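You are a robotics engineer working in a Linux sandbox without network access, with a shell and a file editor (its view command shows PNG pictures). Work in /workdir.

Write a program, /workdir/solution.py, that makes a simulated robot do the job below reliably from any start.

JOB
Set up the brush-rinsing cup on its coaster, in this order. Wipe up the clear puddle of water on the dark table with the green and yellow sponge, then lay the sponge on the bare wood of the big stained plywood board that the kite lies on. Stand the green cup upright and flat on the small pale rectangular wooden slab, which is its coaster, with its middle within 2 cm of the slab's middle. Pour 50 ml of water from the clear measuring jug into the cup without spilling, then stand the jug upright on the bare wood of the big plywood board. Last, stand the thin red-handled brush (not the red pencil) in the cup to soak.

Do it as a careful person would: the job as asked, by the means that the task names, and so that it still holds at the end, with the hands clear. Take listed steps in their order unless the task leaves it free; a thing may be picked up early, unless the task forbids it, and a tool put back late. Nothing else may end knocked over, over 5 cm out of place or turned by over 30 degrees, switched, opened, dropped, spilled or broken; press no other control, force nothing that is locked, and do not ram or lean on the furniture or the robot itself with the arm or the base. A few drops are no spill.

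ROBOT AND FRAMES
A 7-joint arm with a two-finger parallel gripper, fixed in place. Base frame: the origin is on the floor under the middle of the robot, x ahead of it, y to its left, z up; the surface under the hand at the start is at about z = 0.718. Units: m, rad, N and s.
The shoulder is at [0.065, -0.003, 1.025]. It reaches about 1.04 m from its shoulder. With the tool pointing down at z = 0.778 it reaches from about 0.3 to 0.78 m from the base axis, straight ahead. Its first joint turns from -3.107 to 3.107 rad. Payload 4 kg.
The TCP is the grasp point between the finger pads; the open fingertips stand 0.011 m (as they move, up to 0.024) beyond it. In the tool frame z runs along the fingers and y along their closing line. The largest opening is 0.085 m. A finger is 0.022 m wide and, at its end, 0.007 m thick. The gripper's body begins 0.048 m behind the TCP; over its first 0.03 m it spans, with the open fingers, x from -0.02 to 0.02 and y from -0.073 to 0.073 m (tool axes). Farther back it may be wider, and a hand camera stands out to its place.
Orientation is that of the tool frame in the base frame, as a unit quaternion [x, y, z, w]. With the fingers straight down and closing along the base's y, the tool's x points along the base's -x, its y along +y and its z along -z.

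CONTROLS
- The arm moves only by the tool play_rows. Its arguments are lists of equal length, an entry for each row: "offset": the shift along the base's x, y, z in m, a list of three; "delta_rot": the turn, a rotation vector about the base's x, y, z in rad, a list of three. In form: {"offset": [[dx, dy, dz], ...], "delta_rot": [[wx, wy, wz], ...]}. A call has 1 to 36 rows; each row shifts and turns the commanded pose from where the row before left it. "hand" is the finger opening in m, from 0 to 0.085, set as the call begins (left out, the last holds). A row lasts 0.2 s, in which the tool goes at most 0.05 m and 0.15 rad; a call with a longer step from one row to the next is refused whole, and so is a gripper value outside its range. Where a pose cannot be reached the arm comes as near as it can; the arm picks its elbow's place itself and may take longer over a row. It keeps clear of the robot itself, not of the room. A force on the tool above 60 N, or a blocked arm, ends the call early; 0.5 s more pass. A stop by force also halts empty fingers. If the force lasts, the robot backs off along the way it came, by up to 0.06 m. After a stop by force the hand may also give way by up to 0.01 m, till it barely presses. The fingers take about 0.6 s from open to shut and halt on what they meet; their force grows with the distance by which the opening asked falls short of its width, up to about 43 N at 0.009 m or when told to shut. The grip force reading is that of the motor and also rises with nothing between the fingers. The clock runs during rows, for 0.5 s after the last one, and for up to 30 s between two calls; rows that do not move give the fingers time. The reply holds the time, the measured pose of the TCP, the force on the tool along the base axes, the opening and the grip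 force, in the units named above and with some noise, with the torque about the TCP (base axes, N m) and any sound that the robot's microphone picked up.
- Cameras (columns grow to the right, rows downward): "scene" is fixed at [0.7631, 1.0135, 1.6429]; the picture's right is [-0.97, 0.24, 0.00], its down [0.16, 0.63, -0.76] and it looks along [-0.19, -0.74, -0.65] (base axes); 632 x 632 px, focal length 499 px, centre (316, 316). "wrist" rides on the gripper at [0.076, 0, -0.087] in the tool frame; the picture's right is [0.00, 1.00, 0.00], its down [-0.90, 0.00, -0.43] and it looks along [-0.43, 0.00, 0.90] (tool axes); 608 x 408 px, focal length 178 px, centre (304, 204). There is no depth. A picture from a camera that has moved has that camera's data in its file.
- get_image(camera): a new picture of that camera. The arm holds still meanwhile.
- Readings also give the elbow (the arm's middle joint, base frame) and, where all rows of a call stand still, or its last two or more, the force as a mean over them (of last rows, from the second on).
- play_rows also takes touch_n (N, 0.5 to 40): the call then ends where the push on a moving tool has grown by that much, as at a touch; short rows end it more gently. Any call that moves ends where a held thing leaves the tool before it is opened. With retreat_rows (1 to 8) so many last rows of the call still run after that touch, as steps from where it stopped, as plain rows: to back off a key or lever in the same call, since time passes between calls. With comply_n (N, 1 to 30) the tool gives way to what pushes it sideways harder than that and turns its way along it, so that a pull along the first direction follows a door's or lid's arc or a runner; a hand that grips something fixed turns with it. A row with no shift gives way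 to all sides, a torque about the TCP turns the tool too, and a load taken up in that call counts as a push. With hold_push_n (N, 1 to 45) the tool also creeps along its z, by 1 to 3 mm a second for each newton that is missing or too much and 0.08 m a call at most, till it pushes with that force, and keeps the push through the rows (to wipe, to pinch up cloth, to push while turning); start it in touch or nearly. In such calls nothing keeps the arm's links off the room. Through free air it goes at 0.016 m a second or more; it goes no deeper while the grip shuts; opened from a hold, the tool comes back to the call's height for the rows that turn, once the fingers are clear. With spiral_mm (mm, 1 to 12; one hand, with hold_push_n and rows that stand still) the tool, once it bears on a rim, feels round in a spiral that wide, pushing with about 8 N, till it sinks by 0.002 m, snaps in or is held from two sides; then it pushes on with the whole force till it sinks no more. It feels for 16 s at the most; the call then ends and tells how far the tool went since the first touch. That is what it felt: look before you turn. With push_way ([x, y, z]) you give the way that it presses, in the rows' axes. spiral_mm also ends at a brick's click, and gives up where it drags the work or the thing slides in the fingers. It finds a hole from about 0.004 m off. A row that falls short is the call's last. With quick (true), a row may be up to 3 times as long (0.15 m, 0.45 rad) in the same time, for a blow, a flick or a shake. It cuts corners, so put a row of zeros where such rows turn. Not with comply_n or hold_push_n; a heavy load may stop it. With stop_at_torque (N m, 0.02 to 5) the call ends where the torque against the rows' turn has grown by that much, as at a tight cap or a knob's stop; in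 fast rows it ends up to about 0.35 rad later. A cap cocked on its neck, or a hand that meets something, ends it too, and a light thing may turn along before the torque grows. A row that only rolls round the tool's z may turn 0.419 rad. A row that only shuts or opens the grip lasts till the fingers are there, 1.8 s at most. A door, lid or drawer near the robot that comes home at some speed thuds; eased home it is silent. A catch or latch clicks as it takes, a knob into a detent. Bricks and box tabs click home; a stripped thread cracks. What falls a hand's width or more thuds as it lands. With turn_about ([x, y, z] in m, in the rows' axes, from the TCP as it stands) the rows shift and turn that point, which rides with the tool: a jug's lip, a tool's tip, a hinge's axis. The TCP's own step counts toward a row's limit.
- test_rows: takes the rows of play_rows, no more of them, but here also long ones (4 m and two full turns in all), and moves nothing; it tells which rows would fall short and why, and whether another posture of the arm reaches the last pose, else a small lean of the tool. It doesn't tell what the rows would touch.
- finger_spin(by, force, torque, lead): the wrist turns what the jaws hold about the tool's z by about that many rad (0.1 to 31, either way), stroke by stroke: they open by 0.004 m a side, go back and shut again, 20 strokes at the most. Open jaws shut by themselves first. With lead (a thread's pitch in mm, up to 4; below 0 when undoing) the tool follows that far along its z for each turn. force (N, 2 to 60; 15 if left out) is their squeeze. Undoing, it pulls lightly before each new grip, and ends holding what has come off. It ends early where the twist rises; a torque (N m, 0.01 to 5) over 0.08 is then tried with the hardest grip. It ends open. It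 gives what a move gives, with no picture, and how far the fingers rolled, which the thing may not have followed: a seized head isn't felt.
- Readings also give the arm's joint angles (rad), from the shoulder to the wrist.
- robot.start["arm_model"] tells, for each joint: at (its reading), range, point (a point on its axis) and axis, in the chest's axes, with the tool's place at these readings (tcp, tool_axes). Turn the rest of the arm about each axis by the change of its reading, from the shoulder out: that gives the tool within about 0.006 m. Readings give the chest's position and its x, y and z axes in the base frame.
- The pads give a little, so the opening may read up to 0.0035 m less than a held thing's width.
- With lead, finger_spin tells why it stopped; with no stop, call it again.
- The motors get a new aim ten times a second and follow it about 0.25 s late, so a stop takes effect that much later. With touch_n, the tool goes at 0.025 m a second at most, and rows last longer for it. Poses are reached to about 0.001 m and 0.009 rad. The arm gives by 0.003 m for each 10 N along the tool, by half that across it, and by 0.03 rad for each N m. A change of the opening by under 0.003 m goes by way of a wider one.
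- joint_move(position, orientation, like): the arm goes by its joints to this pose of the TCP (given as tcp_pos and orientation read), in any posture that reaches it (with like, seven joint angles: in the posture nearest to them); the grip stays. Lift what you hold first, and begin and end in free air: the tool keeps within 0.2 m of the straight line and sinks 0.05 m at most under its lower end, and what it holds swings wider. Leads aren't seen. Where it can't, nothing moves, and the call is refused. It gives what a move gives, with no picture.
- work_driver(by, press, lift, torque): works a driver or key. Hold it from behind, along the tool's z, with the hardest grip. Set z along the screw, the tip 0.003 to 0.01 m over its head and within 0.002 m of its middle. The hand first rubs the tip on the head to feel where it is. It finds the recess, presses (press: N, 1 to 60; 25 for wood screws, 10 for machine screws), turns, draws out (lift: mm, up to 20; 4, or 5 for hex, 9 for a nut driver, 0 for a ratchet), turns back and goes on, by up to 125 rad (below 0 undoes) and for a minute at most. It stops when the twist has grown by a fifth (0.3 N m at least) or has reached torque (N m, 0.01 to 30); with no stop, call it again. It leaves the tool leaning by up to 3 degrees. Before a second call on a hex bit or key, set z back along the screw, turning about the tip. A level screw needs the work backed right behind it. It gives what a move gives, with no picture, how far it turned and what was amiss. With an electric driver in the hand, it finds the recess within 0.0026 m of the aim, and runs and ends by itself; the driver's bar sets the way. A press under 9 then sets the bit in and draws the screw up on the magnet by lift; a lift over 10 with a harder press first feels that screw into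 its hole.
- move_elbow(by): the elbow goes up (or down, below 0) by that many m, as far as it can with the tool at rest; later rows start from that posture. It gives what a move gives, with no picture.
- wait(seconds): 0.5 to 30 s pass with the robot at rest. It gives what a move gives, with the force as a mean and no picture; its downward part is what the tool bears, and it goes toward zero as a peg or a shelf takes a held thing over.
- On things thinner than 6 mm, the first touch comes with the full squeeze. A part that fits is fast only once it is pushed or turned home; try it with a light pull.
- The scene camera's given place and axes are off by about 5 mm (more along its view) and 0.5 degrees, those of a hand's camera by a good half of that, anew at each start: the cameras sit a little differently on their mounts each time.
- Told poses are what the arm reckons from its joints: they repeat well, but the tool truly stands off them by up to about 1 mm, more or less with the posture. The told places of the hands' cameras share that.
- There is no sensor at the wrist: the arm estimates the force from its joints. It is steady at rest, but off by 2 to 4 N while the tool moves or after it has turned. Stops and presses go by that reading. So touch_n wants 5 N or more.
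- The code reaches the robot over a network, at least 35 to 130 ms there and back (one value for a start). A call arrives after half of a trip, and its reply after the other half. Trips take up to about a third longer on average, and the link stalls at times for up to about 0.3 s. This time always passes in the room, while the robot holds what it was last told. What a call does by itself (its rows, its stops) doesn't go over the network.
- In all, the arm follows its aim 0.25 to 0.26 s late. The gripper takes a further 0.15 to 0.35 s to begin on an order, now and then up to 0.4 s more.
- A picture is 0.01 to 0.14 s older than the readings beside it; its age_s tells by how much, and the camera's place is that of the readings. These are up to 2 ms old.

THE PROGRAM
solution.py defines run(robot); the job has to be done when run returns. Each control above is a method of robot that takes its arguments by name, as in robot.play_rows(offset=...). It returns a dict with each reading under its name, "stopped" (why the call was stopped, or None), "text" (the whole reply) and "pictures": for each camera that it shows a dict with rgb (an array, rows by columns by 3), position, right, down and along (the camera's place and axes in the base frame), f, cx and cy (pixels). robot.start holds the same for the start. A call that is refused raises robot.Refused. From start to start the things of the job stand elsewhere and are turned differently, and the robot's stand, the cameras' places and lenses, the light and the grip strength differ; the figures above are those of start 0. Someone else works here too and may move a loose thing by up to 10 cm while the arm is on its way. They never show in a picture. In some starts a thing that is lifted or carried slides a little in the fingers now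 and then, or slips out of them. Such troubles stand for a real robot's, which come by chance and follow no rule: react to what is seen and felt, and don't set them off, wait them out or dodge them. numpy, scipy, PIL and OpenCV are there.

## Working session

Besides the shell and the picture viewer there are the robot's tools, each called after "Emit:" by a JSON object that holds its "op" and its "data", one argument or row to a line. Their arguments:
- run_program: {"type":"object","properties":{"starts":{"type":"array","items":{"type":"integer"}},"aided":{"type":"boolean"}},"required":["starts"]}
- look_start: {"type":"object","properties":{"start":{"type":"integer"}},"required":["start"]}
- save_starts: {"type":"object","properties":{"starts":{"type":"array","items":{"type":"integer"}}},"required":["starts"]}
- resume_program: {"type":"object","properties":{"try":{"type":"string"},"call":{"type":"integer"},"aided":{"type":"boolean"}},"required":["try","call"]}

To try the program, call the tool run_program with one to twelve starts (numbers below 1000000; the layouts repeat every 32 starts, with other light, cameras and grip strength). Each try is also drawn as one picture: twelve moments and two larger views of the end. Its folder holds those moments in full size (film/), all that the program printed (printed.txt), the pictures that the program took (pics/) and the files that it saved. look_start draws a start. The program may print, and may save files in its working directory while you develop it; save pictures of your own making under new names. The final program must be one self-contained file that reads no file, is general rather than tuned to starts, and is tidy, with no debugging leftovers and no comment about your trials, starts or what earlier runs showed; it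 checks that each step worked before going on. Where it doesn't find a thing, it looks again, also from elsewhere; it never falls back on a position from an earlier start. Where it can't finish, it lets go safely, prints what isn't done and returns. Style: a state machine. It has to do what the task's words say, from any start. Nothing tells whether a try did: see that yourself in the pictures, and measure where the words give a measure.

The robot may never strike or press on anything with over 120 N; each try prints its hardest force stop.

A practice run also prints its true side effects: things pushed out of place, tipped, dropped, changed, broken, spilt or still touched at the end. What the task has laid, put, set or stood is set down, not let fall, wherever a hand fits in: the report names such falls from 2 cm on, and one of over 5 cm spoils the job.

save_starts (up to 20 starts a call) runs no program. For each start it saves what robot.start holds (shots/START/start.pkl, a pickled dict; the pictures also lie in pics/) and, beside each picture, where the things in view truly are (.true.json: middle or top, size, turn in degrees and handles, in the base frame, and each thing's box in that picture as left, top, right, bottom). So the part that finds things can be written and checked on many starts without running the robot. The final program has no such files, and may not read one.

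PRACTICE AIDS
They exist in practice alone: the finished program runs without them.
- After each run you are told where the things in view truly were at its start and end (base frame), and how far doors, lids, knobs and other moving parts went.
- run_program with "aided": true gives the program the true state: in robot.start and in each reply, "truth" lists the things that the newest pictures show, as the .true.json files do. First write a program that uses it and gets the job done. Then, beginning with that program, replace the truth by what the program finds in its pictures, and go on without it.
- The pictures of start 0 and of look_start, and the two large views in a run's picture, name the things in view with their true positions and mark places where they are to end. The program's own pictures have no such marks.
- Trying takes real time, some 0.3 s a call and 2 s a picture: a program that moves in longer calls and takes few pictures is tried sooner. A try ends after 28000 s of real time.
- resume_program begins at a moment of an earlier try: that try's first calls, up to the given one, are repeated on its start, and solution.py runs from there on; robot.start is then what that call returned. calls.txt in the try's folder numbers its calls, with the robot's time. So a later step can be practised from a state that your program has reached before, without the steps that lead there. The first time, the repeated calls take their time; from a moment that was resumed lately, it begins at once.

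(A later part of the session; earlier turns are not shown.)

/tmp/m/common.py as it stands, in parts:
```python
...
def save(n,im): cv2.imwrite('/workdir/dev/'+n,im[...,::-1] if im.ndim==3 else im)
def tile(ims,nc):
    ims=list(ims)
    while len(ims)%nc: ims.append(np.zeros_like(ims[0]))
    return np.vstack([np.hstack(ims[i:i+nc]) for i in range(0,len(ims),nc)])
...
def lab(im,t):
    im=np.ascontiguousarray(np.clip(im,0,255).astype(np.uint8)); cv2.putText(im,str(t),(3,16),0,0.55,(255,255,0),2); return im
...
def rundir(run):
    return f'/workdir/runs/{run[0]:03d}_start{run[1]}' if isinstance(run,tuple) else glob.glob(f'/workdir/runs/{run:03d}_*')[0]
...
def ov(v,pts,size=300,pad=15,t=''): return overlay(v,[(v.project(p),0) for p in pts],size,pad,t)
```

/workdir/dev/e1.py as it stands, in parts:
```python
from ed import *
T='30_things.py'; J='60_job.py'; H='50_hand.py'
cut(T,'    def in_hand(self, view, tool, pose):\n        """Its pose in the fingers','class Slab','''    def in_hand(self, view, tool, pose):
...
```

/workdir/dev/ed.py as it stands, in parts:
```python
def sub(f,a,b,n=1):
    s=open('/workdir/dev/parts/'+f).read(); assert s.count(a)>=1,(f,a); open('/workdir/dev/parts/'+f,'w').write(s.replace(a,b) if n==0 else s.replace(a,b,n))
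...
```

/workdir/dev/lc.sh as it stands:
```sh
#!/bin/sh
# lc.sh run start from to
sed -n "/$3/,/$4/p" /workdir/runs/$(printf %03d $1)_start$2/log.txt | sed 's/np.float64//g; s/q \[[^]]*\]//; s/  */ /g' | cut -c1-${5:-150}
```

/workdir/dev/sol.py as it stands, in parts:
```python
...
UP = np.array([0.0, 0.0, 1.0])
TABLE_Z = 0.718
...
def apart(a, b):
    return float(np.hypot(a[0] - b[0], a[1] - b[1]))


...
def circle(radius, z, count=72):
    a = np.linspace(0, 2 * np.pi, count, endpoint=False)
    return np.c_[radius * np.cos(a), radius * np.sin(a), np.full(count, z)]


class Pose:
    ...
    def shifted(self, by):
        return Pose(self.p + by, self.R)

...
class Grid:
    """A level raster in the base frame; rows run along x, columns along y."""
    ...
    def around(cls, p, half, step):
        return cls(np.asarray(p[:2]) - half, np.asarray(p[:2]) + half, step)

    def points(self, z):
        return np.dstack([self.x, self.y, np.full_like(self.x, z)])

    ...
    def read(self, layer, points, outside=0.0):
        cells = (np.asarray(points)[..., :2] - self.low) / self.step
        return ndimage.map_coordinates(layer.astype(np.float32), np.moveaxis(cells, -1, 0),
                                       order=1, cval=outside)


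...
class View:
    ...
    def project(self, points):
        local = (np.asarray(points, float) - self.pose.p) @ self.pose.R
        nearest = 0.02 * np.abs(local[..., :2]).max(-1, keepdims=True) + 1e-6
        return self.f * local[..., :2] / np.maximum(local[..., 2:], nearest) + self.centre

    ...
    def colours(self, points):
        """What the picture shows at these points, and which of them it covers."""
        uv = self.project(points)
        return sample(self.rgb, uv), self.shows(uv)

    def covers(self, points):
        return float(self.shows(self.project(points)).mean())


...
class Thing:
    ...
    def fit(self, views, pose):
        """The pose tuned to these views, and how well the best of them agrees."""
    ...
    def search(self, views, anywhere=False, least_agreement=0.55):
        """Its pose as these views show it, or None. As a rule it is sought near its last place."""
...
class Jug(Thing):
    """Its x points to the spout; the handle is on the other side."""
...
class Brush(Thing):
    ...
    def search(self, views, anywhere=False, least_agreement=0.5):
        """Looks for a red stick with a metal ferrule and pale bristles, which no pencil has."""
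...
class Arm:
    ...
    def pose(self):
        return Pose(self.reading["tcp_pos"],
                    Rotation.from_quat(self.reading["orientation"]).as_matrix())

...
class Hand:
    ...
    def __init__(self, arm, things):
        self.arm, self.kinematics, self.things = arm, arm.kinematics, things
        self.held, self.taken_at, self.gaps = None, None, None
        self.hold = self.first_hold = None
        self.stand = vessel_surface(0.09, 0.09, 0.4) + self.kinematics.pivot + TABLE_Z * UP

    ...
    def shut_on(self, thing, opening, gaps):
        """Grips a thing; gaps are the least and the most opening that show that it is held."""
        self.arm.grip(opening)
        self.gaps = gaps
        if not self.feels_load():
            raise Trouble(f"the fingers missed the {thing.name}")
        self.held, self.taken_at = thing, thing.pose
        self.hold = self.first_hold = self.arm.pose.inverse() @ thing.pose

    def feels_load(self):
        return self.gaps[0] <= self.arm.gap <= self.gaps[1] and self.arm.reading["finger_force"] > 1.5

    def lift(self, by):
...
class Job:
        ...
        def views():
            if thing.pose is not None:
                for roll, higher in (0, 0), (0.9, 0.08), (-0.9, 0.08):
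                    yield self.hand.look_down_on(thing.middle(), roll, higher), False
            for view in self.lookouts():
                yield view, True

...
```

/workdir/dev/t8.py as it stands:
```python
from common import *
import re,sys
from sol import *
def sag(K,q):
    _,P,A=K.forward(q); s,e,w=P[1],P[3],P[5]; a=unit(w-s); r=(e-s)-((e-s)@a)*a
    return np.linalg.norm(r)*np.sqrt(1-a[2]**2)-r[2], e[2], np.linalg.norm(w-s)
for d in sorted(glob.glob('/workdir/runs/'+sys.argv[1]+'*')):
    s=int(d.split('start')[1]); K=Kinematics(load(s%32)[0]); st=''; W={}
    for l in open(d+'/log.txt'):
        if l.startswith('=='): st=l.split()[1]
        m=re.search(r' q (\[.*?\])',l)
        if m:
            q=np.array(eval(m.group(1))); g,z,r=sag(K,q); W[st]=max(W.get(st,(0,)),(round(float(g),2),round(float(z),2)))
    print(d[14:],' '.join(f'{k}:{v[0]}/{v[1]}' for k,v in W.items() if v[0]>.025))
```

```bash
cd /workdir/dev; python t8.py 018 | cut -c1-260; ./lc.sh 18 18 "== TAKE_BRUSH" "== INSPECT" 150 | grep -v "^slab (\|^sponge\|^brush [0-9]\|^level\|easiest\|best of\|^jug (\|^cup (" | head -50;  ./lc.sh 18 25 "== TAKE_CUP" "== STAND_CUP" 150 | grep -v "^slab (\|^sponge\|^brush [0-9]\|^level\|easiest\|^jug (" | head -44
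```

```text
018_start14 
018_start18 WIPE:0.08/1.29 SHIFT_BRUSH:0.03/1.32 SOAK_BRUSH:0.09/1.22
018_start21 
018_start22 
018_start24 
018_start25 
== TAKE_BRUSH 291.0
 . 144 293.9 [0.2785, 0.1485, 0.9978] F [3.0, 0.8, 0.2] g 0.0348 0.0 
 pic 44
cup off centre 0.0006175825886199151
 . 146 295.8 [0.2854, 0.0864, 0.9976] F [1.2, 2.0, 1.1] g 0.0348 0.1 
 pic 45
== SHIFT_BRUSH 295.8
 . 148 297.1 [0.2855, 0.0867, 0.9976] F [1.4, 1.7, 0.8] g 0.0241 0.0 {'hand': 0.024} 
 . 149 299.6 [0.404, 0.1171, 0.8179] F [0.0, -0.5, 0.3] g 0.0241 0.0 
 pic 46
 . 151 301.3 [0.3949, 0.1182, 0.7874] F [-0.3, -0.4, -0.5] g 0.0241 0.0 
 pic 47
brush unmoved 0.8333333333333334 0.0
 . 153 302.9 [0.3845, 0.1185, 0.7648] F [0.5, -1.0, -0.2] g 0.0241 0.1 
 . 154 305.1 [0.3848, 0.1186, 0.7439] F [0.5, 0.7, -0.4] g 0.0241 0.0 {'touch_n': 6} {'stopped in row 8': "toucht"}
touch -0.0006
 . 155 305.9 [0.3848, 0.1184, 0.7448] F [0.1, 0.9, -1.8] g 0.0241 0.1 
 pic 48
brush unmoved 0.5833333333333334 0.0
 . 157 307.1 [0.3849, 0.1186, 0.7449] F [0.1, 1.1, -0.9] g 0.0067 35.9 {'hand': 0.0} 
 . 158 308.8 [0.3846, 0.1185, 0.7753] F [-1.2, 1.0, -2.2] g 0.0067 35.2 
 . 159 315.4 [0.3944, 0.0663, 0.7702] F [-1.0, 1.0, 1.0] g 0.0067 35.3 
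 . 160 317.8 [0.3949, 0.0664, 0.7452] F [0.7, 0.2, 1.0] g 0.0067 35.3 {'touch_n': 6} {'stopped in row 9': "toucht"}
touch 0.0003
 . 161 318.6 [0.3948, 0.0664, 0.7462] F [0.7, 0.5, -0.9] g 0.0067 35.1 
 . 162 319.7 [0.3949, 0.0664, 0.7463] F [0.6, 0.3, -0.9] g 0.0241 0.0 {'hand': 0.024} 
 . 163 322.1 [0.3813, 0.0539, 0.8191] F [-0.5, 0.0, -1.8] g 0.0241 0.0 
== TAKE_BRUSH 322.1
 . 164 328.3 [0.2773, 0.1496, 0.9975] F [1.1, 1.0, -0.8] g 0.0241 0.1 
 pic 49
cup off centre 0.0006454444357637267
 . 166 330.3 [0.3205, 0.0583, 0.9976] F [1.6, -0.8, -1.3] g 0.0241 0.0 
 . 167 332.4 [0.3207, 0.0587, 0.9981] F [1.2, 0.3, -0.1] g 0.0241 0.1 posture 
 pic 50
 . 169 338.2 [0.4374, 0.1065, 0.8172] F [-1.0, 2.4, -1.9] g 0.0241 0.1 
 pic 51
 . 171 339.8 [0.4332, 0.1003, 0.7886] F [0.4, 1.2, -0.7] g 0.0241 0.0 
 pic 52
brush unmoved 1.0 0.0
 . 173 341.4 [0.4231, 0.0933, 0.764] F [0.3, 1.1, -1.1] g 0.0241 0.1 
 . 174 343.5 [0.4247, 0.0934, 0.7439] F [-0.1, 1.9, 1.7] g 0.0241 0.0 {'touch_n': 6} {'stopped in row 8': "toucht"}
touch -0.0006
 . 175 344.3 [0.4244, 0.0931, 0.7449] F [-0.5, 2.1, 0.5] g 0.0241 0.1 
 pic 53
brush unmoved 1.0 0.0
 . 177 345.5 [0.4244, 0.0931, 0.7449] F [-0.3, 2.2, 0.4] g 0.0067 36.0 {'hand': 0.0} 
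 . 178 347.2 [0.4246, 0.0937, 0.7754] F [-1.4, 1.4, -0.4] g 0.0067 35.3 
 pic 54
brush in hand 0.0005 1.03 74
brush in hand [0.5, -0.0, 0.1] [0.0, -0.0, -0.0] 
== TAKE_CUP 120.2
 . 55 123.6 [0.2875, 0.2362, 0.998] F [0.8, 3.1, -3.0] g 0.0851 0.1 
 . 56 125.3 [0.2879, 0.2361, 0.9979] F [1.7, 2.8, -1.7] g 0.0851 0.1 posture 
 pic 19
cup ((0.99), [0.3137, 0.4823, 0.718], (0.0), True) ((0.86), [0.3137, 0.4823, 0.718], (0.0), True)
best of [1.0]
 . 58 127.8 [0.2719, 0.403, 0.9973] F [0.9, 2.3, -2.9] g 0.0851 0.1 
 pic 20
cup ((1.0), [0.314, 0.482, 0.718], (0.0), True) ((1.0), [0.314, 0.482, 0.718], (0.0), True)
best of []
cup ((1.0), [0.314, 0.482, 0.718], (0.0), True) ((1.0), [0.314, 0.482, 0.718], (0.0), True)
 . 60 131.1 [0.3145, 0.482, 0.8599] F [-0.1, 1.8, -1.4] g 0.0851 0.1 
 pic 21
cup ((0.98), [0.3137, 0.4818, 0.718], (0.0), True) ((0.98), [0.3137, 0.4818, 0.718], (0.0), True)
 . 62 132.8 [0.3142, 0.4815, 0.83] F [1.2, 2.0, -3.0] g 0.0851 0.0 
 pic 22
cup unmoved 0.96 0.79 0.1
 . 64 135.6 [0.3131, 0.4819, 0.7853] F [-0.7, 0.2, 1.9] g 0.0851 0.0 {'touch_n': 8} 
 pic 23
cup unmoved 0.97 0.4 0.2
 . 66 137.6 [0.3131, 0.4821, 0.786] F [-0.7, -0.6, 3.3] g 0.0765 19.5 {'hand': 0.069} 
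 . 67 139.4 [0.3131, 0.4823, 0.8158] F [-0.8, -2.8, 2.4] g 0.0771 1.4 
 pic 24
best of [0.98]
PRINT Could not take the cup: the cup is not safe in the fingers
== RECOVER 139.4
 . 69 140.9 [0.3133, 0.483, 0.8193] F [-0.5, -1.1, 7.0] g 0.0712 3.2 wait 
PRINT The cup has left the fingers.
 . 70 143.0 [0.3132, 0.4828, 0.8198] F [-0.8, -0.2, 2.3] g 0.0851 0.0 {'hand': 0.085} 
 . 71 144.8 [0.3127, 0.482, 0.8555] F [-1.0, 0.0, 0.9] g 0.0851 0.0 
== TAKE_CUP 144.8
 . 72 147.6 [0.2873, 0.236, 0.9975] F [-1.4, -0.1, 0.7] g 0.0851 0.0 
 pic 25
cup ((0.99), [0.313, 0.4847, 0.718], (0.1), True) ((0.82), [0.313, 0.4847, 0.718], (0.0), True)
best of [1.0]
 . 74 150.0 [0.2727, 0.4048, 0.9975] F [-1.4, 1.3, 1.3] g 0.0851 0.0 
 pic 26
cup ((1.0), [0.3131, 0.4845, 0.718], (0.1), True) ((1.0), [0.3131, 0.4845, 0.718], (0.0), True)
best of []
cup ((1.0), [0.3131, 0.4845, 0.718], (0.1), True) ((1.0), [0.3131, 0.4845, 0.718], (0.0), True)
 . 76 153.5 [0.3136, 0.4839, 0.8597] F [-0.5, -0.3, 1.3] g 0.0851 0.1 
 pic 27
cup ((0.98), [0.3127, 0.4844, 0.718], (0.1), True) ((0.98), [0.3127, 0.4844, 0.718], (0.0), True)
 . 78 155.2 [0.3127, 0.4852, 0.8302] F [-0.9, 0.5, -0.3] g 0.0851 0.0 
```

View /workdir/runs/018_start14/film.png

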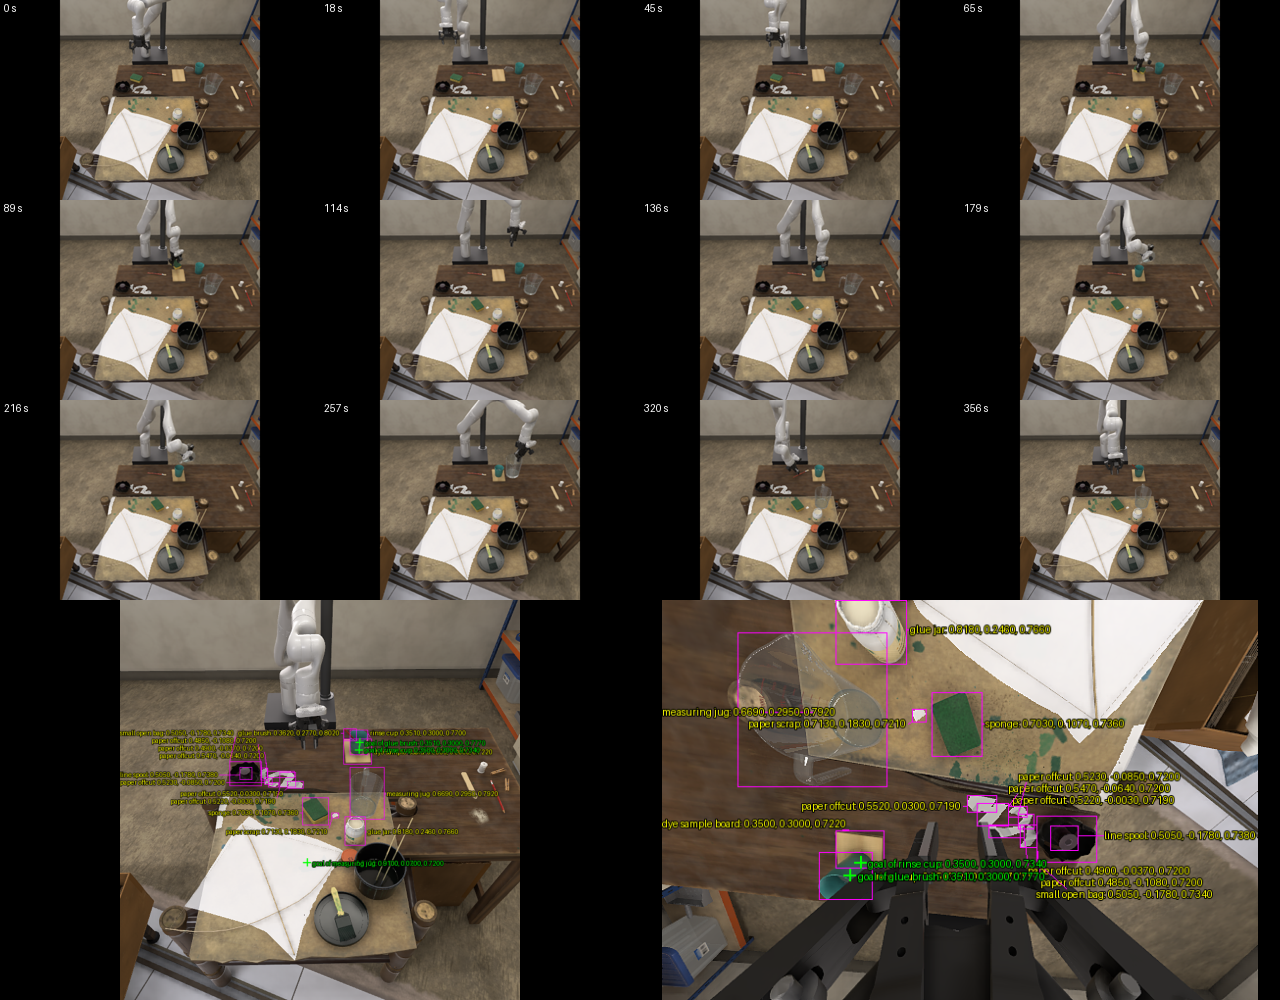

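```bash
cd /workdir/dev; ./lc.sh 18 18 "== SOAK_BRUSH" "== TAKE_BRUSH" 190 | grep -v "^slab (\|^sponge\|^brush [0-9]\|^level\|easiest\|best of\|^jug (\|^cup (" | head -12; echo; grep -h -B2 -A6 "left the tool; the commanded pose is now the measured one'" ../runs/01[2378]_*/log.txt | grep "^     \.\|PRINT" | sed 's/np.float64//g; s/q \[[^]]*\]//; s/  */ /g' | cut -c1-170; echo; grep -h "'hand': 0.048" ../runs/01[78]_*/log.txt | sed 's/.* g \([0-9.]* [0-9.]*\).*/\1/' | tr '\n' ';'
```

```text
== SOAK_BRUSH 347.2
 . 180 349.4 [0.4176, 0.1098, 0.8627] F [0.7, 0.4, -0.5] g 0.0 28.7 {'stopped in row 8': 'the held thing left the tool; the commanded pose is now the measured one'}
PRINT Could not stand the brush in the cup: the arm was stopped: stopped in row 8: the held thing left the tool; the commanded pose is now the measured one
== RECOVER 349.4
 . 181 350.4 [0.4173, 0.1097, 0.8618] F [-0.1, 0.0, -0.2] g 0.0 29.4 wait 
PRINT The brush has left the fingers.
 . 182 351.7 [0.4173, 0.1097, 0.8618] F [-0.1, 0.1, -0.2] g 0.0248 0.0 {'hand': 0.025} 
 . 183 353.5 [0.42, 0.1128, 0.9013] F [-0.9, 0.2, -2.0] g 0.0248 0.0 
== TAKE_BRUSH 353.5
== SOAK_BRUSH 376.0
 . 199 380.1 [0.3495, 0.2125, 0.9471] F [-0.5, -2.1, -2.7] g 0.0067 34.9 
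 pic 61

 . 69 127.6 [0.3421, 0.3067, 0.8203] F [-0.1, -1.1, 1.1] g 0.0688 0.1 {'stopped in row 9': 'the held thing left the tool; the commanded pose is now the measured one'}
PRINT Could not stand the cup on its coaster: the arm was stopped: stopped in row 9: the held thing left the tool; the commanded pose is now the measured one
 . 70 128.6 [0.3418, 0.3071, 0.8201] F [-0.3, -2.0, 0.5] g 0.0691 0.1 wait 
PRINT The cup has left the fingers.
 . 71 129.6 [0.3419, 0.3071, 0.8201] F [-0.4, -2.2, 0.2] g 0.0848 0.1 {'hand': 0.085} 
 . 72 131.3 [0.3415, 0.307, 0.8598] F [0.4, -0.5, 0.5] g 0.0852 0.1 
 . 180 349.4 [0.4176, 0.1098, 0.8627] F [0.7, 0.4, -0.5] g 0.0 28.7 {'stopped in row 8': 'the held thing left the tool; the commanded pose is now the measured one'}
PRINT Could not stand the brush in the cup: the arm was stopped: stopped in row 8: the held thing left the tool; the commanded pose is now the measured one
 . 181 350.4 [0.4173, 0.1097, 0.8618] F [-0.1, 0.0, -0.2] g 0.0 29.4 wait 
PRINT The brush has left the fingers.
 . 182 351.7 [0.4173, 0.1097, 0.8618] F [-0.1, 0.1, -0.2] g 0.0248 0.0 {'hand': 0.025} 
 . 183 353.5 [0.42, 0.1128, 0.9013] F [-0.9, 0.2, -2.0] g 0.0248 0.0 

0.0506 6.0;0.0512 5.3;0.0497 6.1;0.0488 0.0;0.0496 6.4;0.0495 6.1;0.0497 5.8;0.05 5.9;0.05 6.1;0.0497 6.2;0.0501 5.8;0.05 5.8;0.0496 6.5;
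```

```bash
cd /workdir/dev; cat > e.py <<'E'
from ed import *
sub('50_hand.py','''        return self.gaps[0] <= self.arm.gap <= self.gaps[1] and self.arm.reading["finger_force"] > 1.5
''','''        gap, force = self.arm.gap, self.arm.reading["finger_force"]
        return self.gaps[0] <= gap <= self.gaps[1] and (force > 1.5 or gap > self.opening + 0.002)
''')
sub('50_hand.py','''        self.gaps = gaps
''','''        self.opening, self.gaps = opening, gaps
''')
sub('50_hand.py','''        self.held, self.taken_at, self.gaps = None, None, None
        self.hold = self.first_hold = None
''','''        self.held = self.taken_at = self.hold = self.first_hold = self.opening = self.gaps = None
''')
E
python e.py; sh build.sh; cp sol.py ../solution.py; mkdir -p mk; cp sol.py mock.py common.py puddle.npy mk/; cd mk; nohup python mock.py "[(s,k and k+5*s) for k in range(11) for s in range(32)]" > out.txt 2>&1 &
```

```text
(no output)
```

Emit:
{"op": "run_program", "data": {
  "starts": [27,29,30,31,32,33]
}}

```text
start 27: the program ran to its end; ended at 291 s after 153 calls; force stops 0; side effects: none; picture: runs/019_start27/film.png
truly, at the start (base frame, m): sponge middle [0.351, -0.118, 0.734]; plywood work board top [0.91, -0.03, 0.72], turned -90.0 degrees; rinse cup middle [0.31, 0.399, 0.761], turned -111.0 degrees; dye sample board middle [0.35, 0.2, 0.722], turned -90.0 degrees; measuring jug middle [0.539, 0.423, 0.79], turned -43.0 degrees; glue brush middle [0.468, 0.059, 0.721], turned -37.0 degrees; paper offcut middle [0.49, -0.137, 0.72], its own corners [[0.468, -0.098, 0.718], [0.478, -0.15, 0.722], [0.507, -0.18, 0.718], [0.499, -0.076, 0.718]], 100% lying open; paper offcut middle [0.522, -0.103, 0.719], its own corners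 [[0.5, -0.073, 0.718], [0.469, -0.095, 0.718], [0.558, -0.136, 0.718], [0.555, -0.103, 0.718]], 100% lying open; paper offcut middle [0.552, -0.07, 0.719], its own corners [[0.532, -0.057, 0.723], [0.535, -0.094, 0.719], [0.567, -0.105, 0.718], [0.568, -0.045, 0.718]], 100% lying open; paper offcut middle [0.547, -0.164, 0.72], its own corners [[0.542, -0.139, 0.718], [0.533, -0.18, 0.718], [0.558, -0.173, 0.72], [0.559, -0.153, 0.718]], 100% lying open; paper offcut middle [0.523, -0.185, 0.72], its own corners [[0.502, -0.177, 0.719], [0.507, -0.187, 0.719], [0.545, -0.199, 0.718], [0.531, -0.178, 0.718]], 100% lying open; paper offcut middle [0.485, -0.208, 0.72], its own corners [[0.449, -0.194, 0.718], [0.46, -0.22, 0.718], [0.494, -0.223, 0.721], [0.518, -0.195, 0.718]], 100% lying open; line spool middle [0.505, -0.278, 0.738], turned -70.0 degrees; small open bag middle [0.505, -0.278, 0.734]
truly, at the end (base frame, m): sponge middle [0.7, 0.009, 0.736]; plywood work board top [0.91, -0.03, 0.72], turned -90.0 degrees; rinse cup middle [0.35, 0.202, 0.77], turned -112.0 degrees; dye sample board middle [0.35, 0.2, 0.722], turned -90.0 degrees; measuring jug middle [0.675, 0.181, 0.792], turned -128.0 degrees; glue brush middle [0.332, 0.217, 0.802], turned -41.0 degrees; paper offcut middle [0.552, -0.07, 0.719], its own corners [[0.532, -0.057, 0.723], [0.535, -0.094, 0.719], [0.567, -0.105, 0.718], [0.568, -0.045, 0.718]], 100% lying open; paper scrap middle [0.713, 0.083, 0.721], its own corners [[0.7, 0.088, 0.72], [0.715, 0.07, 0.72], [0.724, 0.076, 0.72], [0.712, 0.097, 0.72]], 100% lying open; paper offcut middle [0.522, -0.103, 0.719], its own corners [[0.5, -0.073, 0.718], [0.469, -0.095, 0.718], [0.558, -0.136, 0.718], [0.555, -0.103, 0.718]], 100%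 lying open; paper offcut middle [0.547, -0.164, 0.72], its own corners [[0.542, -0.139, 0.718], [0.533, -0.18, 0.718], [0.558, -0.173, 0.72], [0.559, -0.153, 0.718]], 100% lying open; paper offcut middle [0.49, -0.137, 0.72], its own corners [[0.468, -0.098, 0.718], [0.478, -0.15, 0.722], [0.507, -0.18, 0.718], [0.499, -0.076, 0.718]], 100% lying open; glue jar middle [0.818, 0.146, 0.766], turned -58.0 degrees; paper offcut middle [0.523, -0.185, 0.72], its own corners [[0.502, -0.177, 0.719], [0.507, -0.187, 0.719], [0.545, -0.199, 0.718], [0.531, -0.178, 0.718]], 100% lying open; paper offcut middle [0.485, -0.208, 0.72], its own corners [[0.449, -0.194, 0.718], [0.46, -0.22, 0.718], [0.494, -0.223, 0.721], [0.518, -0.195, 0.718]], 100% lying open; line spool middle [0.505, -0.278, 0.738], turned -70.0 degrees; small open bag middle [0.505, -0.278, 0.734]
Poured 49 ml.
The job is done.

start 29: the program ran to its end; ended at 344 s after 167 calls; force stops 0; side effects: none; picture: runs/019_start29/film.png
truly, at the start (base frame, m): sponge middle [0.379, -0.07, 0.734]; plywood work board top [0.91, 0.02, 0.72], turned -90.0 degrees; rinse cup middle [0.32, 0.45, 0.761], turned -90.0 degrees; dye sample board middle [0.35, 0.25, 0.722], turned -90.0 degrees; measuring jug middle [0.467, 0.399, 0.79], turned -3.0 degrees; glue brush middle [0.524, 0.121, 0.721], turned -137.0 degrees; paper offcut middle [0.552, -0.02, 0.719], its own corners [[0.532, -0.007, 0.723], [0.535, -0.044, 0.719], [0.567, -0.055, 0.718], [0.568, 0.004, 0.718]], 100% lying open; paper offcut middle [0.522, -0.053, 0.719], its own corners [[0.5, -0.023, 0.718], [0.469, -0.046, 0.718], [0.558, -0.086, 0.718], [0.555, -0.053, 0.718]], 100% lying open; paper offcut middle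 [0.49, -0.087, 0.72], its own corners [[0.468, -0.048, 0.718], [0.478, -0.1, 0.722], [0.507, -0.13, 0.718], [0.499, -0.026, 0.718]], 100% lying open; paper offcut middle [0.547, -0.114, 0.72], its own corners [[0.542, -0.089, 0.718], [0.533, -0.13, 0.718], [0.558, -0.123, 0.72], [0.559, -0.103, 0.718]], 100% lying open; paper offcut middle [0.523, -0.135, 0.72], its own corners [[0.502, -0.127, 0.719], [0.507, -0.137, 0.719], [0.545, -0.15, 0.718], [0.531, -0.128, 0.718]], 100% lying open; paper scrap middle [0.713, 0.133, 0.721], its own corners [[0.7, 0.137, 0.72], [0.715, 0.12, 0.72], [0.724, 0.126, 0.72], [0.712, 0.147, 0.72]], 100% lying open; paper offcut middle [0.485, -0.158, 0.72], its own corners [[0.449, -0.144, 0.718], [0.46, -0.17, 0.718], [0.494, -0.173, 0.721], [0.518, -0.145, 0.718]], 100% lying open
truly, at the end (base frame, m): sponge middle [0.699, 0.057, 0.736]; plywood work board top [0.91, 0.02, 0.72], turned -90.0 degrees; rinse cup middle [0.349, 0.249, 0.77], turned -90.0 degrees; dye sample board middle [0.35, 0.25, 0.722], turned -90.0 degrees; measuring jug middle [0.688, 0.221, 0.792], turned -125.0 degrees; glue brush middle [0.347, 0.273, 0.802], turned -83.0 degrees; paper offcut middle [0.552, -0.02, 0.719], its own corners [[0.532, -0.007, 0.723], [0.535, -0.044, 0.719], [0.567, -0.055, 0.718], [0.568, 0.004, 0.718]], 100% lying open; paper scrap middle [0.713, 0.133, 0.721], its own corners [[0.7, 0.137, 0.72], [0.715, 0.12, 0.72], [0.724, 0.126, 0.72], [0.712, 0.147, 0.72]], 100% lying open; paper offcut middle [0.522, -0.053, 0.719], its own corners [[0.5, -0.023, 0.718], [0.469, -0.046, 0.718], [0.558, -0.086, 0.718], [0.555, -0.053, 0.718]], 100% lying open; paper offcut middle [0.547, -0.114, 0.72], its own corners [[0.542, -0.089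, 0.718], [0.533, -0.13, 0.718], [0.558, -0.123, 0.72], [0.559, -0.103, 0.718]], 100% lying open; paper offcut middle [0.49, -0.087, 0.72], its own corners [[0.468, -0.048, 0.718], [0.478, -0.1, 0.722], [0.507, -0.13, 0.718], [0.499, -0.026, 0.718]], 100% lying open; paper offcut middle [0.523, -0.135, 0.72], its own corners [[0.502, -0.127, 0.719], [0.507, -0.137, 0.719], [0.545, -0.15, 0.718], [0.531, -0.128, 0.718]], 100% lying open; glue jar middle [0.818, 0.196, 0.766], turned -58.0 degrees; paper offcut middle [0.485, -0.158, 0.72], its own corners [[0.449, -0.144, 0.718], [0.46, -0.17, 0.718], [0.494, -0.173, 0.721], [0.518, -0.145, 0.718]], 100% lying open; line spool middle [0.505, -0.228, 0.738], turned -70.0 degrees; small open bag middle [0.505, -0.228, 0.734]
Poured 53 ml.
The job is done.

start 30: the program ran to its end; ended at 314 s after 162 calls; force stops 0; side effects: none; picture: runs/019_start30/film.png
truly, at the start (base frame, m): sponge middle [0.321, 0.006, 0.734]; plywood work board top [0.91, 0.07, 0.72], turned -90.0 degrees; rinse cup middle [0.32, 0.5, 0.761], turned -90.0 degrees; dye sample board middle [0.35, 0.3, 0.722], turned -90.0 degrees; measuring jug middle [0.545, 0.465, 0.79], turned 101.0 degrees; glue brush middle [0.461, 0.11, 0.721], turned 9.0 degrees
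truly, at the end (base frame, m): sponge middle [0.697, 0.107, 0.736]; plywood work board top [0.91, 0.07, 0.72], turned -90.0 degrees; rinse cup middle [0.351, 0.299, 0.77], turned -91.0 degrees; dye sample board middle [0.35, 0.3, 0.722], turned -90.0 degrees; measuring jug middle [0.691, 0.28, 0.792], turned -123.0 degrees; glue brush middle [0.331, 0.313, 0.802], turned -32.0 degrees; paper offcut middle [0.552, 0.03, 0.719], its own corners [[0.532, 0.043, 0.723], [0.535, 0.006, 0.719], [0.567, -0.005, 0.718], [0.568, 0.055, 0.718]], 100% lying open; paper offcut middle [0.522, -0.003, 0.719], its own corners [[0.5, 0.027, 0.718], [0.469, 0.005, 0.718], [0.558, -0.036, 0.718], [0.555, -0.003, 0.718]], 100% lying open; paper scrap middle [0.713, 0.183, 0.721], its own corners [[0.7, 0.188, 0.72], [0.715, 0.17, 0.72], [0.724, 0.176, 0.72], [0.712, 0.197, 0.72]], 100% lying open; paper offcut middle [0.547, -0.064, 0.72], its own corners [[0.542, -0.039, 0.718], [0.533, -0.08, 0.718], [0.558, -0.073, 0.72], [0.559, -0.053, 0.718]], 100% lying open; paper offcut middle [0.49, -0.037, 0.72], its own corners [[0.468, 0.002, 0.718], [0.478, -0.05, 0.722], [0.507, -0.08, 0.718], [0.499, 0.024, 0.718]], 100% lying open; paper offcut middle [0.523, -0.085, 0.72], its own corners [[0.502, -0.077, 0.719], [0.507, -0.087, 0.719], [0.545, -0.099, 0.718], [0.531, -0.078, 0.718]], 100% lying open; glue jar middle [0.818, 0.246, 0.766], turned -58.0 degrees; paper offcut middle [0.485, -0.108, 0.72], its own corners [[0.449, -0.094, 0.718], [0.46, -0.12, 0.718], [0.494, -0.123, 0.721], [0.518, -0.095, 0.718]], 100% lying open; line spool middle [0.505, -0.178, 0.738], turned -70.0 degrees; small open bag middle [0.505, -0.178, 0.734]
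Poured 49 ml.
The job is done.

start 31: the program ran to its end; ended at 313 s after 165 calls; force stops 0; side effects: none; picture: runs/019_start31/film.png
truly, at the start (base frame, m): sponge middle [0.268, -0.171, 0.734]; plywood work board top [0.91, -0.13, 0.72], turned -90.0 degrees; rinse cup middle [0.319, 0.283, 0.761], turned 7.0 degrees; dye sample board middle [0.35, 0.1, 0.722], turned -90.0 degrees; measuring jug middle [0.505, 0.318, 0.79], turned -167.0 degrees; glue brush middle [0.474, -0.074, 0.721], turned 88.0 degrees; paper offcut middle [0.552, -0.17, 0.719], its own corners [[0.532, -0.157, 0.723], [0.535, -0.194, 0.719], [0.567, -0.205, 0.718], [0.568, -0.146, 0.718]], 100% lying open; paper scrap middle [0.713, -0.017, 0.721], its own corners [[0.7, -0.013, 0.72], [0.715, -0.03, 0.72], [0.724, -0.024, 0.72], [0.712, -0.003, 0.72]], 100% lying open
truly, at the end (base frame, m): sponge middle [0.7, -0.093, 0.736]; plywood work board top [0.91, -0.13, 0.72], turned -90.0 degrees; rinse cup middle [0.35, 0.1, 0.77], turned 7.0 degrees; dye sample board middle [0.35, 0.1, 0.722], turned -90.0 degrees; measuring jug middle [0.687, 0.106, 0.792], turned 152.0 degrees; glue brush middle [0.348, 0.076, 0.802], turned 87.0 degrees; paper offcut middle [0.552, -0.17, 0.719], its own corners [[0.532, -0.157, 0.723], [0.535, -0.194, 0.719], [0.567, -0.205, 0.718], [0.568, -0.146, 0.718]], 100% lying open; paper scrap middle [0.713, -0.017, 0.721], its own corners [[0.7, -0.013, 0.72], [0.715, -0.03, 0.72], [0.724, -0.024, 0.72], [0.712, -0.003, 0.72]], 100% lying open; paper offcut middle [0.522, -0.203, 0.719], its own corners [[0.5, -0.173, 0.718], [0.469, -0.196, 0.718], [0.558, -0.236, 0.718], [0.555, -0.203, 0.718]], 100% lying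 open; paper offcut middle [0.547, -0.264, 0.72], its own corners [[0.542, -0.239, 0.718], [0.533, -0.28, 0.718], [0.558, -0.273, 0.72], [0.559, -0.253, 0.718]], 100% lying open; paper offcut middle [0.49, -0.237, 0.72], its own corners [[0.468, -0.198, 0.718], [0.478, -0.25, 0.722], [0.507, -0.28, 0.718], [0.499, -0.176, 0.718]], 100% lying open; glue jar middle [0.818, 0.046, 0.766], turned -58.0 degrees; paper offcut middle [0.523, -0.285, 0.72], its own corners [[0.502, -0.277, 0.719], [0.507, -0.287, 0.719], [0.545, -0.3, 0.718], [0.531, -0.278, 0.718]], 100% lying open; paper offcut middle [0.485, -0.308, 0.72], its own corners [[0.449, -0.294, 0.718], [0.46, -0.32, 0.718], [0.494, -0.323, 0.721], [0.518, -0.295, 0.718]], 100% lying open; line spool middle [0.505, -0.378, 0.738], turned -70.0 degrees; glue jar cap middle [0.903, 0.027, 0.727], turned -90.0 degrees
Poured 52 ml.
The job is done.

start 32: the program ran to its end; ended at 352 s after 174 calls; force stops 0; side effects: none; picture: runs/019_start32/film.png
truly, at the start (base frame, m): sponge middle [0.413, -0.025, 0.734]; plywood work board top [0.91, 0.02, 0.72], turned -90.0 degrees; rinse cup middle [0.312, 0.442, 0.761], turned -170.0 degrees; dye sample board middle [0.35, 0.25, 0.722], turned -90.0 degrees; measuring jug middle [0.563, 0.39, 0.79], turned 20.0 degrees; glue brush middle [0.377, 0.115, 0.721], turned -158.0 degrees; paper offcut middle [0.49, -0.087, 0.72], its own corners [[0.468, -0.048, 0.718], [0.478, -0.1, 0.722], [0.507, -0.13, 0.718], [0.499, -0.026, 0.718]], 100% lying open; paper offcut middle [0.522, -0.053, 0.719], its own corners [[0.5, -0.023, 0.718], [0.469, -0.046, 0.718], [0.558, -0.086, 0.718], [0.555, -0.053, 0.718]], 100% lying open; paper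 offcut middle [0.485, -0.158, 0.72], its own corners [[0.449, -0.144, 0.718], [0.46, -0.17, 0.718], [0.494, -0.173, 0.721], [0.518, -0.145, 0.718]], 100% lying open; paper offcut middle [0.523, -0.135, 0.72], its own corners [[0.502, -0.127, 0.719], [0.507, -0.137, 0.719], [0.545, -0.15, 0.718], [0.531, -0.128, 0.718]], 100% lying open; paper offcut middle [0.552, -0.02, 0.719], its own corners [[0.532, -0.007, 0.723], [0.535, -0.044, 0.719], [0.567, -0.055, 0.718], [0.568, 0.004, 0.718]], 100% lying open; paper offcut middle [0.547, -0.114, 0.72], its own corners [[0.542, -0.089, 0.718], [0.533, -0.13, 0.718], [0.558, -0.123, 0.72], [0.559, -0.103, 0.718]], 100% lying open; line spool middle [0.505, -0.228, 0.738], turned -70.0 degrees; small open bag middle [0.505, -0.228, 0.734]
truly, at the end (base frame, m): sponge middle [0.699, 0.056, 0.736]; plywood work board top [0.91, 0.02, 0.72], turned -90.0 degrees; rinse cup middle [0.35, 0.251, 0.77], turned -170.0 degrees; dye sample board middle [0.35, 0.25, 0.722], turned -90.0 degrees; measuring jug middle [0.668, 0.249, 0.792], turned 168.0 degrees; glue brush middle [0.374, 0.244, 0.802], turned 164.0 degrees; paper offcut middle [0.552, -0.02, 0.719], its own corners [[0.532, -0.007, 0.723], [0.535, -0.044, 0.719], [0.567, -0.055, 0.718], [0.568, 0.004, 0.718]], 100% lying open; paper scrap middle [0.713, 0.133, 0.721], its own corners [[0.7, 0.137, 0.72], [0.715, 0.12, 0.72], [0.724, 0.126, 0.72], [0.712, 0.147, 0.72]], 100% lying open; paper offcut middle [0.522, -0.053, 0.719], its own corners [[0.5, -0.023, 0.718], [0.469, -0.046, 0.718], [0.558, -0.086, 0.718], [0.555, -0.053, 0.718]], 100% lying open; paper offcut middle [0.547, -0.114, 0.72], its own corners [[0.542, -0.089, 0.718], [0.533, -0.13, 0.718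], [0.558, -0.123, 0.72], [0.559, -0.103, 0.718]], 100% lying open; paper offcut middle [0.49, -0.087, 0.72], its own corners [[0.468, -0.048, 0.718], [0.478, -0.1, 0.722], [0.507, -0.13, 0.718], [0.499, -0.026, 0.718]], 100% lying open; paper offcut middle [0.523, -0.135, 0.72], its own corners [[0.502, -0.127, 0.719], [0.507, -0.137, 0.719], [0.545, -0.15, 0.718], [0.531, -0.128, 0.718]], 100% lying open; glue jar middle [0.818, 0.196, 0.766], turned -58.0 degrees; paper offcut middle [0.485, -0.158, 0.72], its own corners [[0.449, -0.144, 0.718], [0.46, -0.17, 0.718], [0.494, -0.173, 0.721], [0.518, -0.145, 0.718]], 100% lying open; line spool middle [0.505, -0.228, 0.738], turned -70.0 degrees; small open bag middle [0.505, -0.228, 0.734]
Poured 49 ml.
The job is done.

start 33: the program ran to its end; ended at 323 s after 165 calls; force stops 0; side effects: none; picture: runs/019_start33/film.png
truly, at the start (base frame, m): sponge middle [0.413, -0.164, 0.734]; plywood work board top [0.91, -0.08, 0.72], turned -90.0 degrees; rinse cup middle [0.32, 0.35, 0.761], turned -90.0 degrees; dye sample board middle [0.35, 0.15, 0.722], turned -90.0 degrees; measuring jug middle [0.379, 0.492, 0.79], turned -95.0 degrees; glue brush middle [0.489, 0.051, 0.721], turned 16.0 degrees
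truly, at the end (base frame, m): sponge middle [0.699, -0.043, 0.736]; plywood work board top [0.91, -0.08, 0.72], turned -90.0 degrees; rinse cup middle [0.35, 0.15, 0.77], turned -91.0 degrees; dye sample board middle [0.35, 0.15, 0.722], turned -90.0 degrees; measuring jug middle [0.692, 0.132, 0.792], turned -132.0 degrees; glue brush middle [0.33, 0.163, 0.802], turned -31.0 degrees; paper offcut middle [0.552, -0.12, 0.719], its own corners [[0.532, -0.107, 0.723], [0.535, -0.144, 0.719], [0.567, -0.155, 0.718], [0.568, -0.096, 0.718]], 100% lying open; paper scrap middle [0.713, 0.033, 0.721], its own corners [[0.7, 0.037, 0.72], [0.715, 0.02, 0.72], [0.724, 0.026, 0.72], [0.712, 0.047, 0.72]], 100% lying open; paper offcut middle [0.522, -0.153, 0.719], its own corners [[0.5, -0.123, 0.718], [0.469, -0.146, 0.718], [0.558, -0.186, 0.718], [0.555, -0.153, 0.718]], 100% lying open; paper offcut middle [0.547, -0.214, 0.72], its own corners [[0.542, -0.189, 0.718], [0.533, -0.23, 0.718], [0.558, -0.223, 0.72], [0.559, -0.203, 0.718]], 100% lying open; paper offcut middle [0.49, -0.187, 0.72], its own corners [[0.468, -0.148, 0.718], [0.478, -0.2, 0.722], [0.507, -0.23, 0.718], [0.499, -0.126, 0.718]], 100% lying open; glue jar middle [0.818, 0.096, 0.766], turned -58.0 degrees; paper offcut middle [0.523, -0.235, 0.72], its own corners [[0.502, -0.227, 0.719], [0.507, -0.237, 0.719], [0.545, -0.25, 0.718], [0.531, -0.228, 0.718]], 100% lying open; paper offcut middle [0.485, -0.258, 0.72], its own corners [[0.449, -0.244, 0.718], [0.46, -0.27, 0.718], [0.494, -0.273, 0.721], [0.518, -0.245, 0.718]], 100% lying open; line spool middle [0.505, -0.328, 0.738], turned -70.0 degrees; small open bag middle [0.505, -0.328, 0.734]
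Poured 48 ml.
The job is done.
```

```bash
cd /workdir/dev; cat mk/out.txt; cat > w1.py <<'E'
from common import *
import sol,sys,re
from sol import *
ims=[]
for d in sorted(sum([glob.glob(f'/workdir/runs/{r}_*') for r in sys.argv[1:]],[])):
    r,s=map(int,re.findall(r'(\d+)_start(\d+)',d)[0]); L=open(d+'/log.txt').read(); V=views((r,s))
    c=np.array([float(x) for x in re.search(r'puddle \d+ \[(.*?)\]',L)[1].split()])
    i=int(re.search(r'== TAKE_CUP.*?pic (\d+)',L,re.S)[1])
    g=Grid.around(c,0.1,0.001)
    b=max(V[:8],key=lambda v:v.covers(g.points(TABLE_Z)[::10,::10])-0.3*apart(v.pose.p,c))
    ims+= [lab(b.colours(g.points(TABLE_Z))[0]*1.3,f'{s} before'),lab(V[i].colours(g.points(TABLE_Z))[0]*1.3,'after')]
save('a.png',tile(ims,6))
E
python w1.py 018 019
```

```text
20 105 slab [] (0.019, 'wipe') 8 ['pour 50 ml into the cup: there is no free way for the hand', 'FAIL']
31 160 slab [] (0.003, 'wipe') 9 ["stand the cup on its coaster: the hand can't set the cup down there", 'FAIL']Traceback (most recent call last):
  File "/workdir/dev/w1.py", line 12, in <module>
    save('a.png',tile(ims,6))
                 ~~~~^^^^^^^
  File "/workdir/dev/common.py", line 13, in tile
    return np.vstack([np.hstack(ims[i:i+nc]) for i in range(0,len(ims),nc)])
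                      ~~~~~~~~~^^^^^^^^^^^^^
    return _nx.concatenate(arrs, 1, dtype=dtype, casting=casting)
           ~~~~~~~~~~~~~~~^^^^^^^^^^^^^^^^^^^^^^^^^^^^^^^^^^^^^^^
ValueError: all the input array dimensions except for the concatenation axis must match exactly, but along dimension 0, the array at index 0 has size 201 and the array at index 4 has size 200
```

View /workdir/dev/a.png

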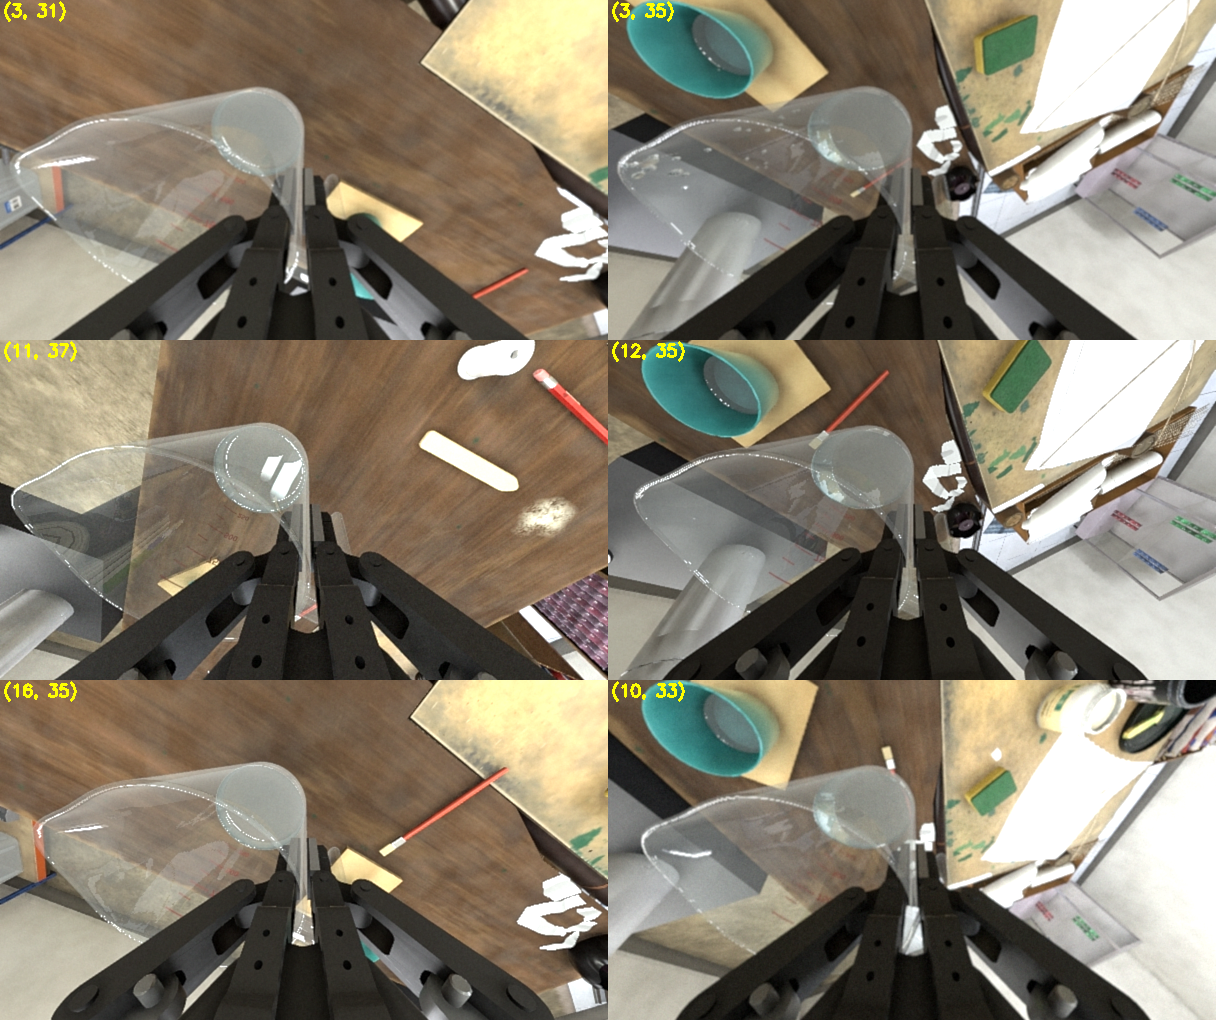

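```bash
cd /workdir/dev; sed -i 's/\[0\]\*1.3/[0][:200,:200]*1.3/g' w1.py; rm a.png; python w1.py 018 019
```

```text
(no output)
```

View /workdir/dev/a.png

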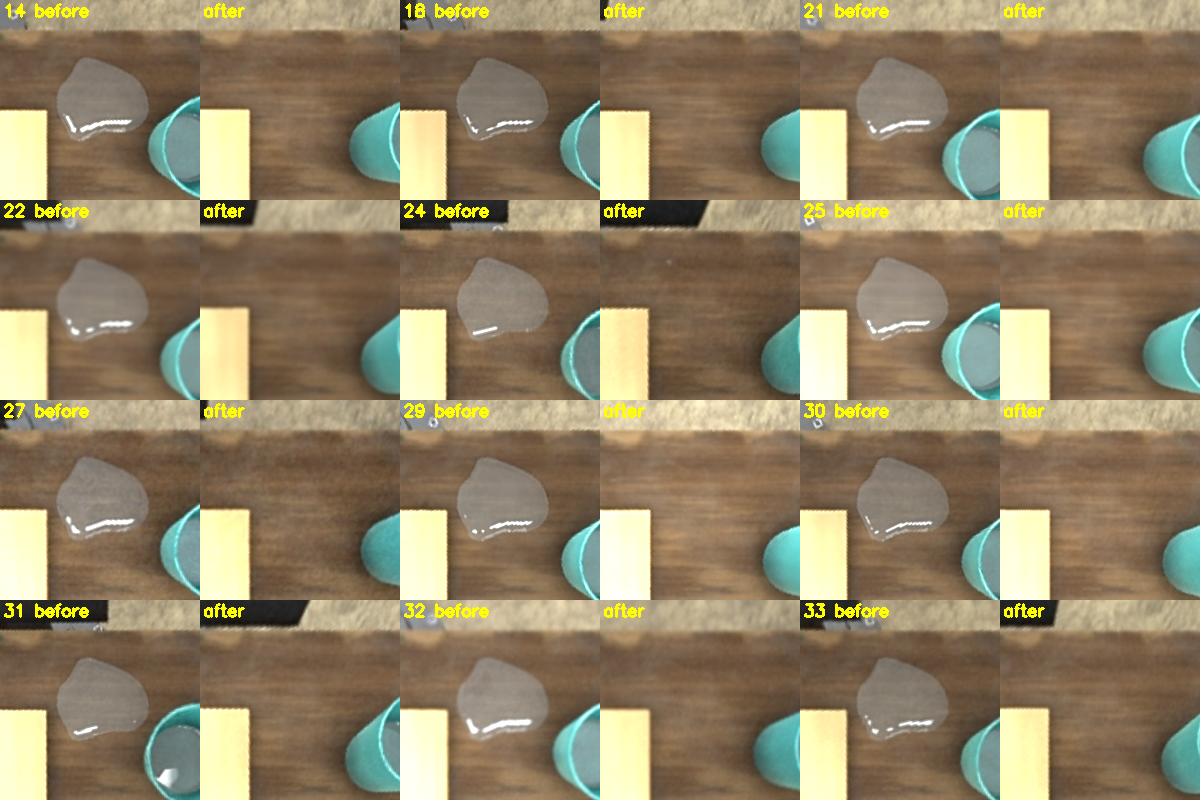

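```bash
cd /workdir/dev; cat > w2.py <<'E'
from common import *
import sol,sys,re
from sol import *
sol.DBG=lambda *a:0
ims=[]
for r,s in (19,30),(19,33):
    L=open(rundir((r,s))+'/log.txt').read(); V=views((r,s)); j=Jug()
    a=int(re.search(r'== TAKE_JUG.*?pic (\d+)',L,re.S)[1]); b=int(re.search(r'== TAKE_BRUSH.*?pic (\d+)',L,re.S)[1])
    for vs,z in (V[:a+1],0),(V[b-1:],0.002):
        j.pose=None; p=j.search([vs[-1] if z==0 else vs[0]],anywhere=True); p=p.shifted(z*UP); p,_=j.fit([v for v in vs if v.gap>0.02],p)
        ring=p(circle(.05,.015))
        c=[v for v in vs if v.covers(ring)>0.99]
        c.sort(key=lambda v:-np.linalg.norm(v.project(p.p+.01*UP)-v.project(p.p)))
        for v in c[:2]:
            print(s,z,np.linalg.norm(v.project(p.p+.01*UP)-v.project(p.p)).round(1))
            ims.append(ov(v,[p(circle(.049,.018 if z==0 else .0115,30)),p(circle(.052,0,20))],320,12,s))
save('a.png',tile(ims,4))
E
rm a.png; python w2.py
```

```text
30 0 4.8
30 0 4.5
30 0.002 2.9
30 0.002 0.4
33 0 9.3
33 0 7.9
33 0.002 2.7
33 0.002 0.3
```

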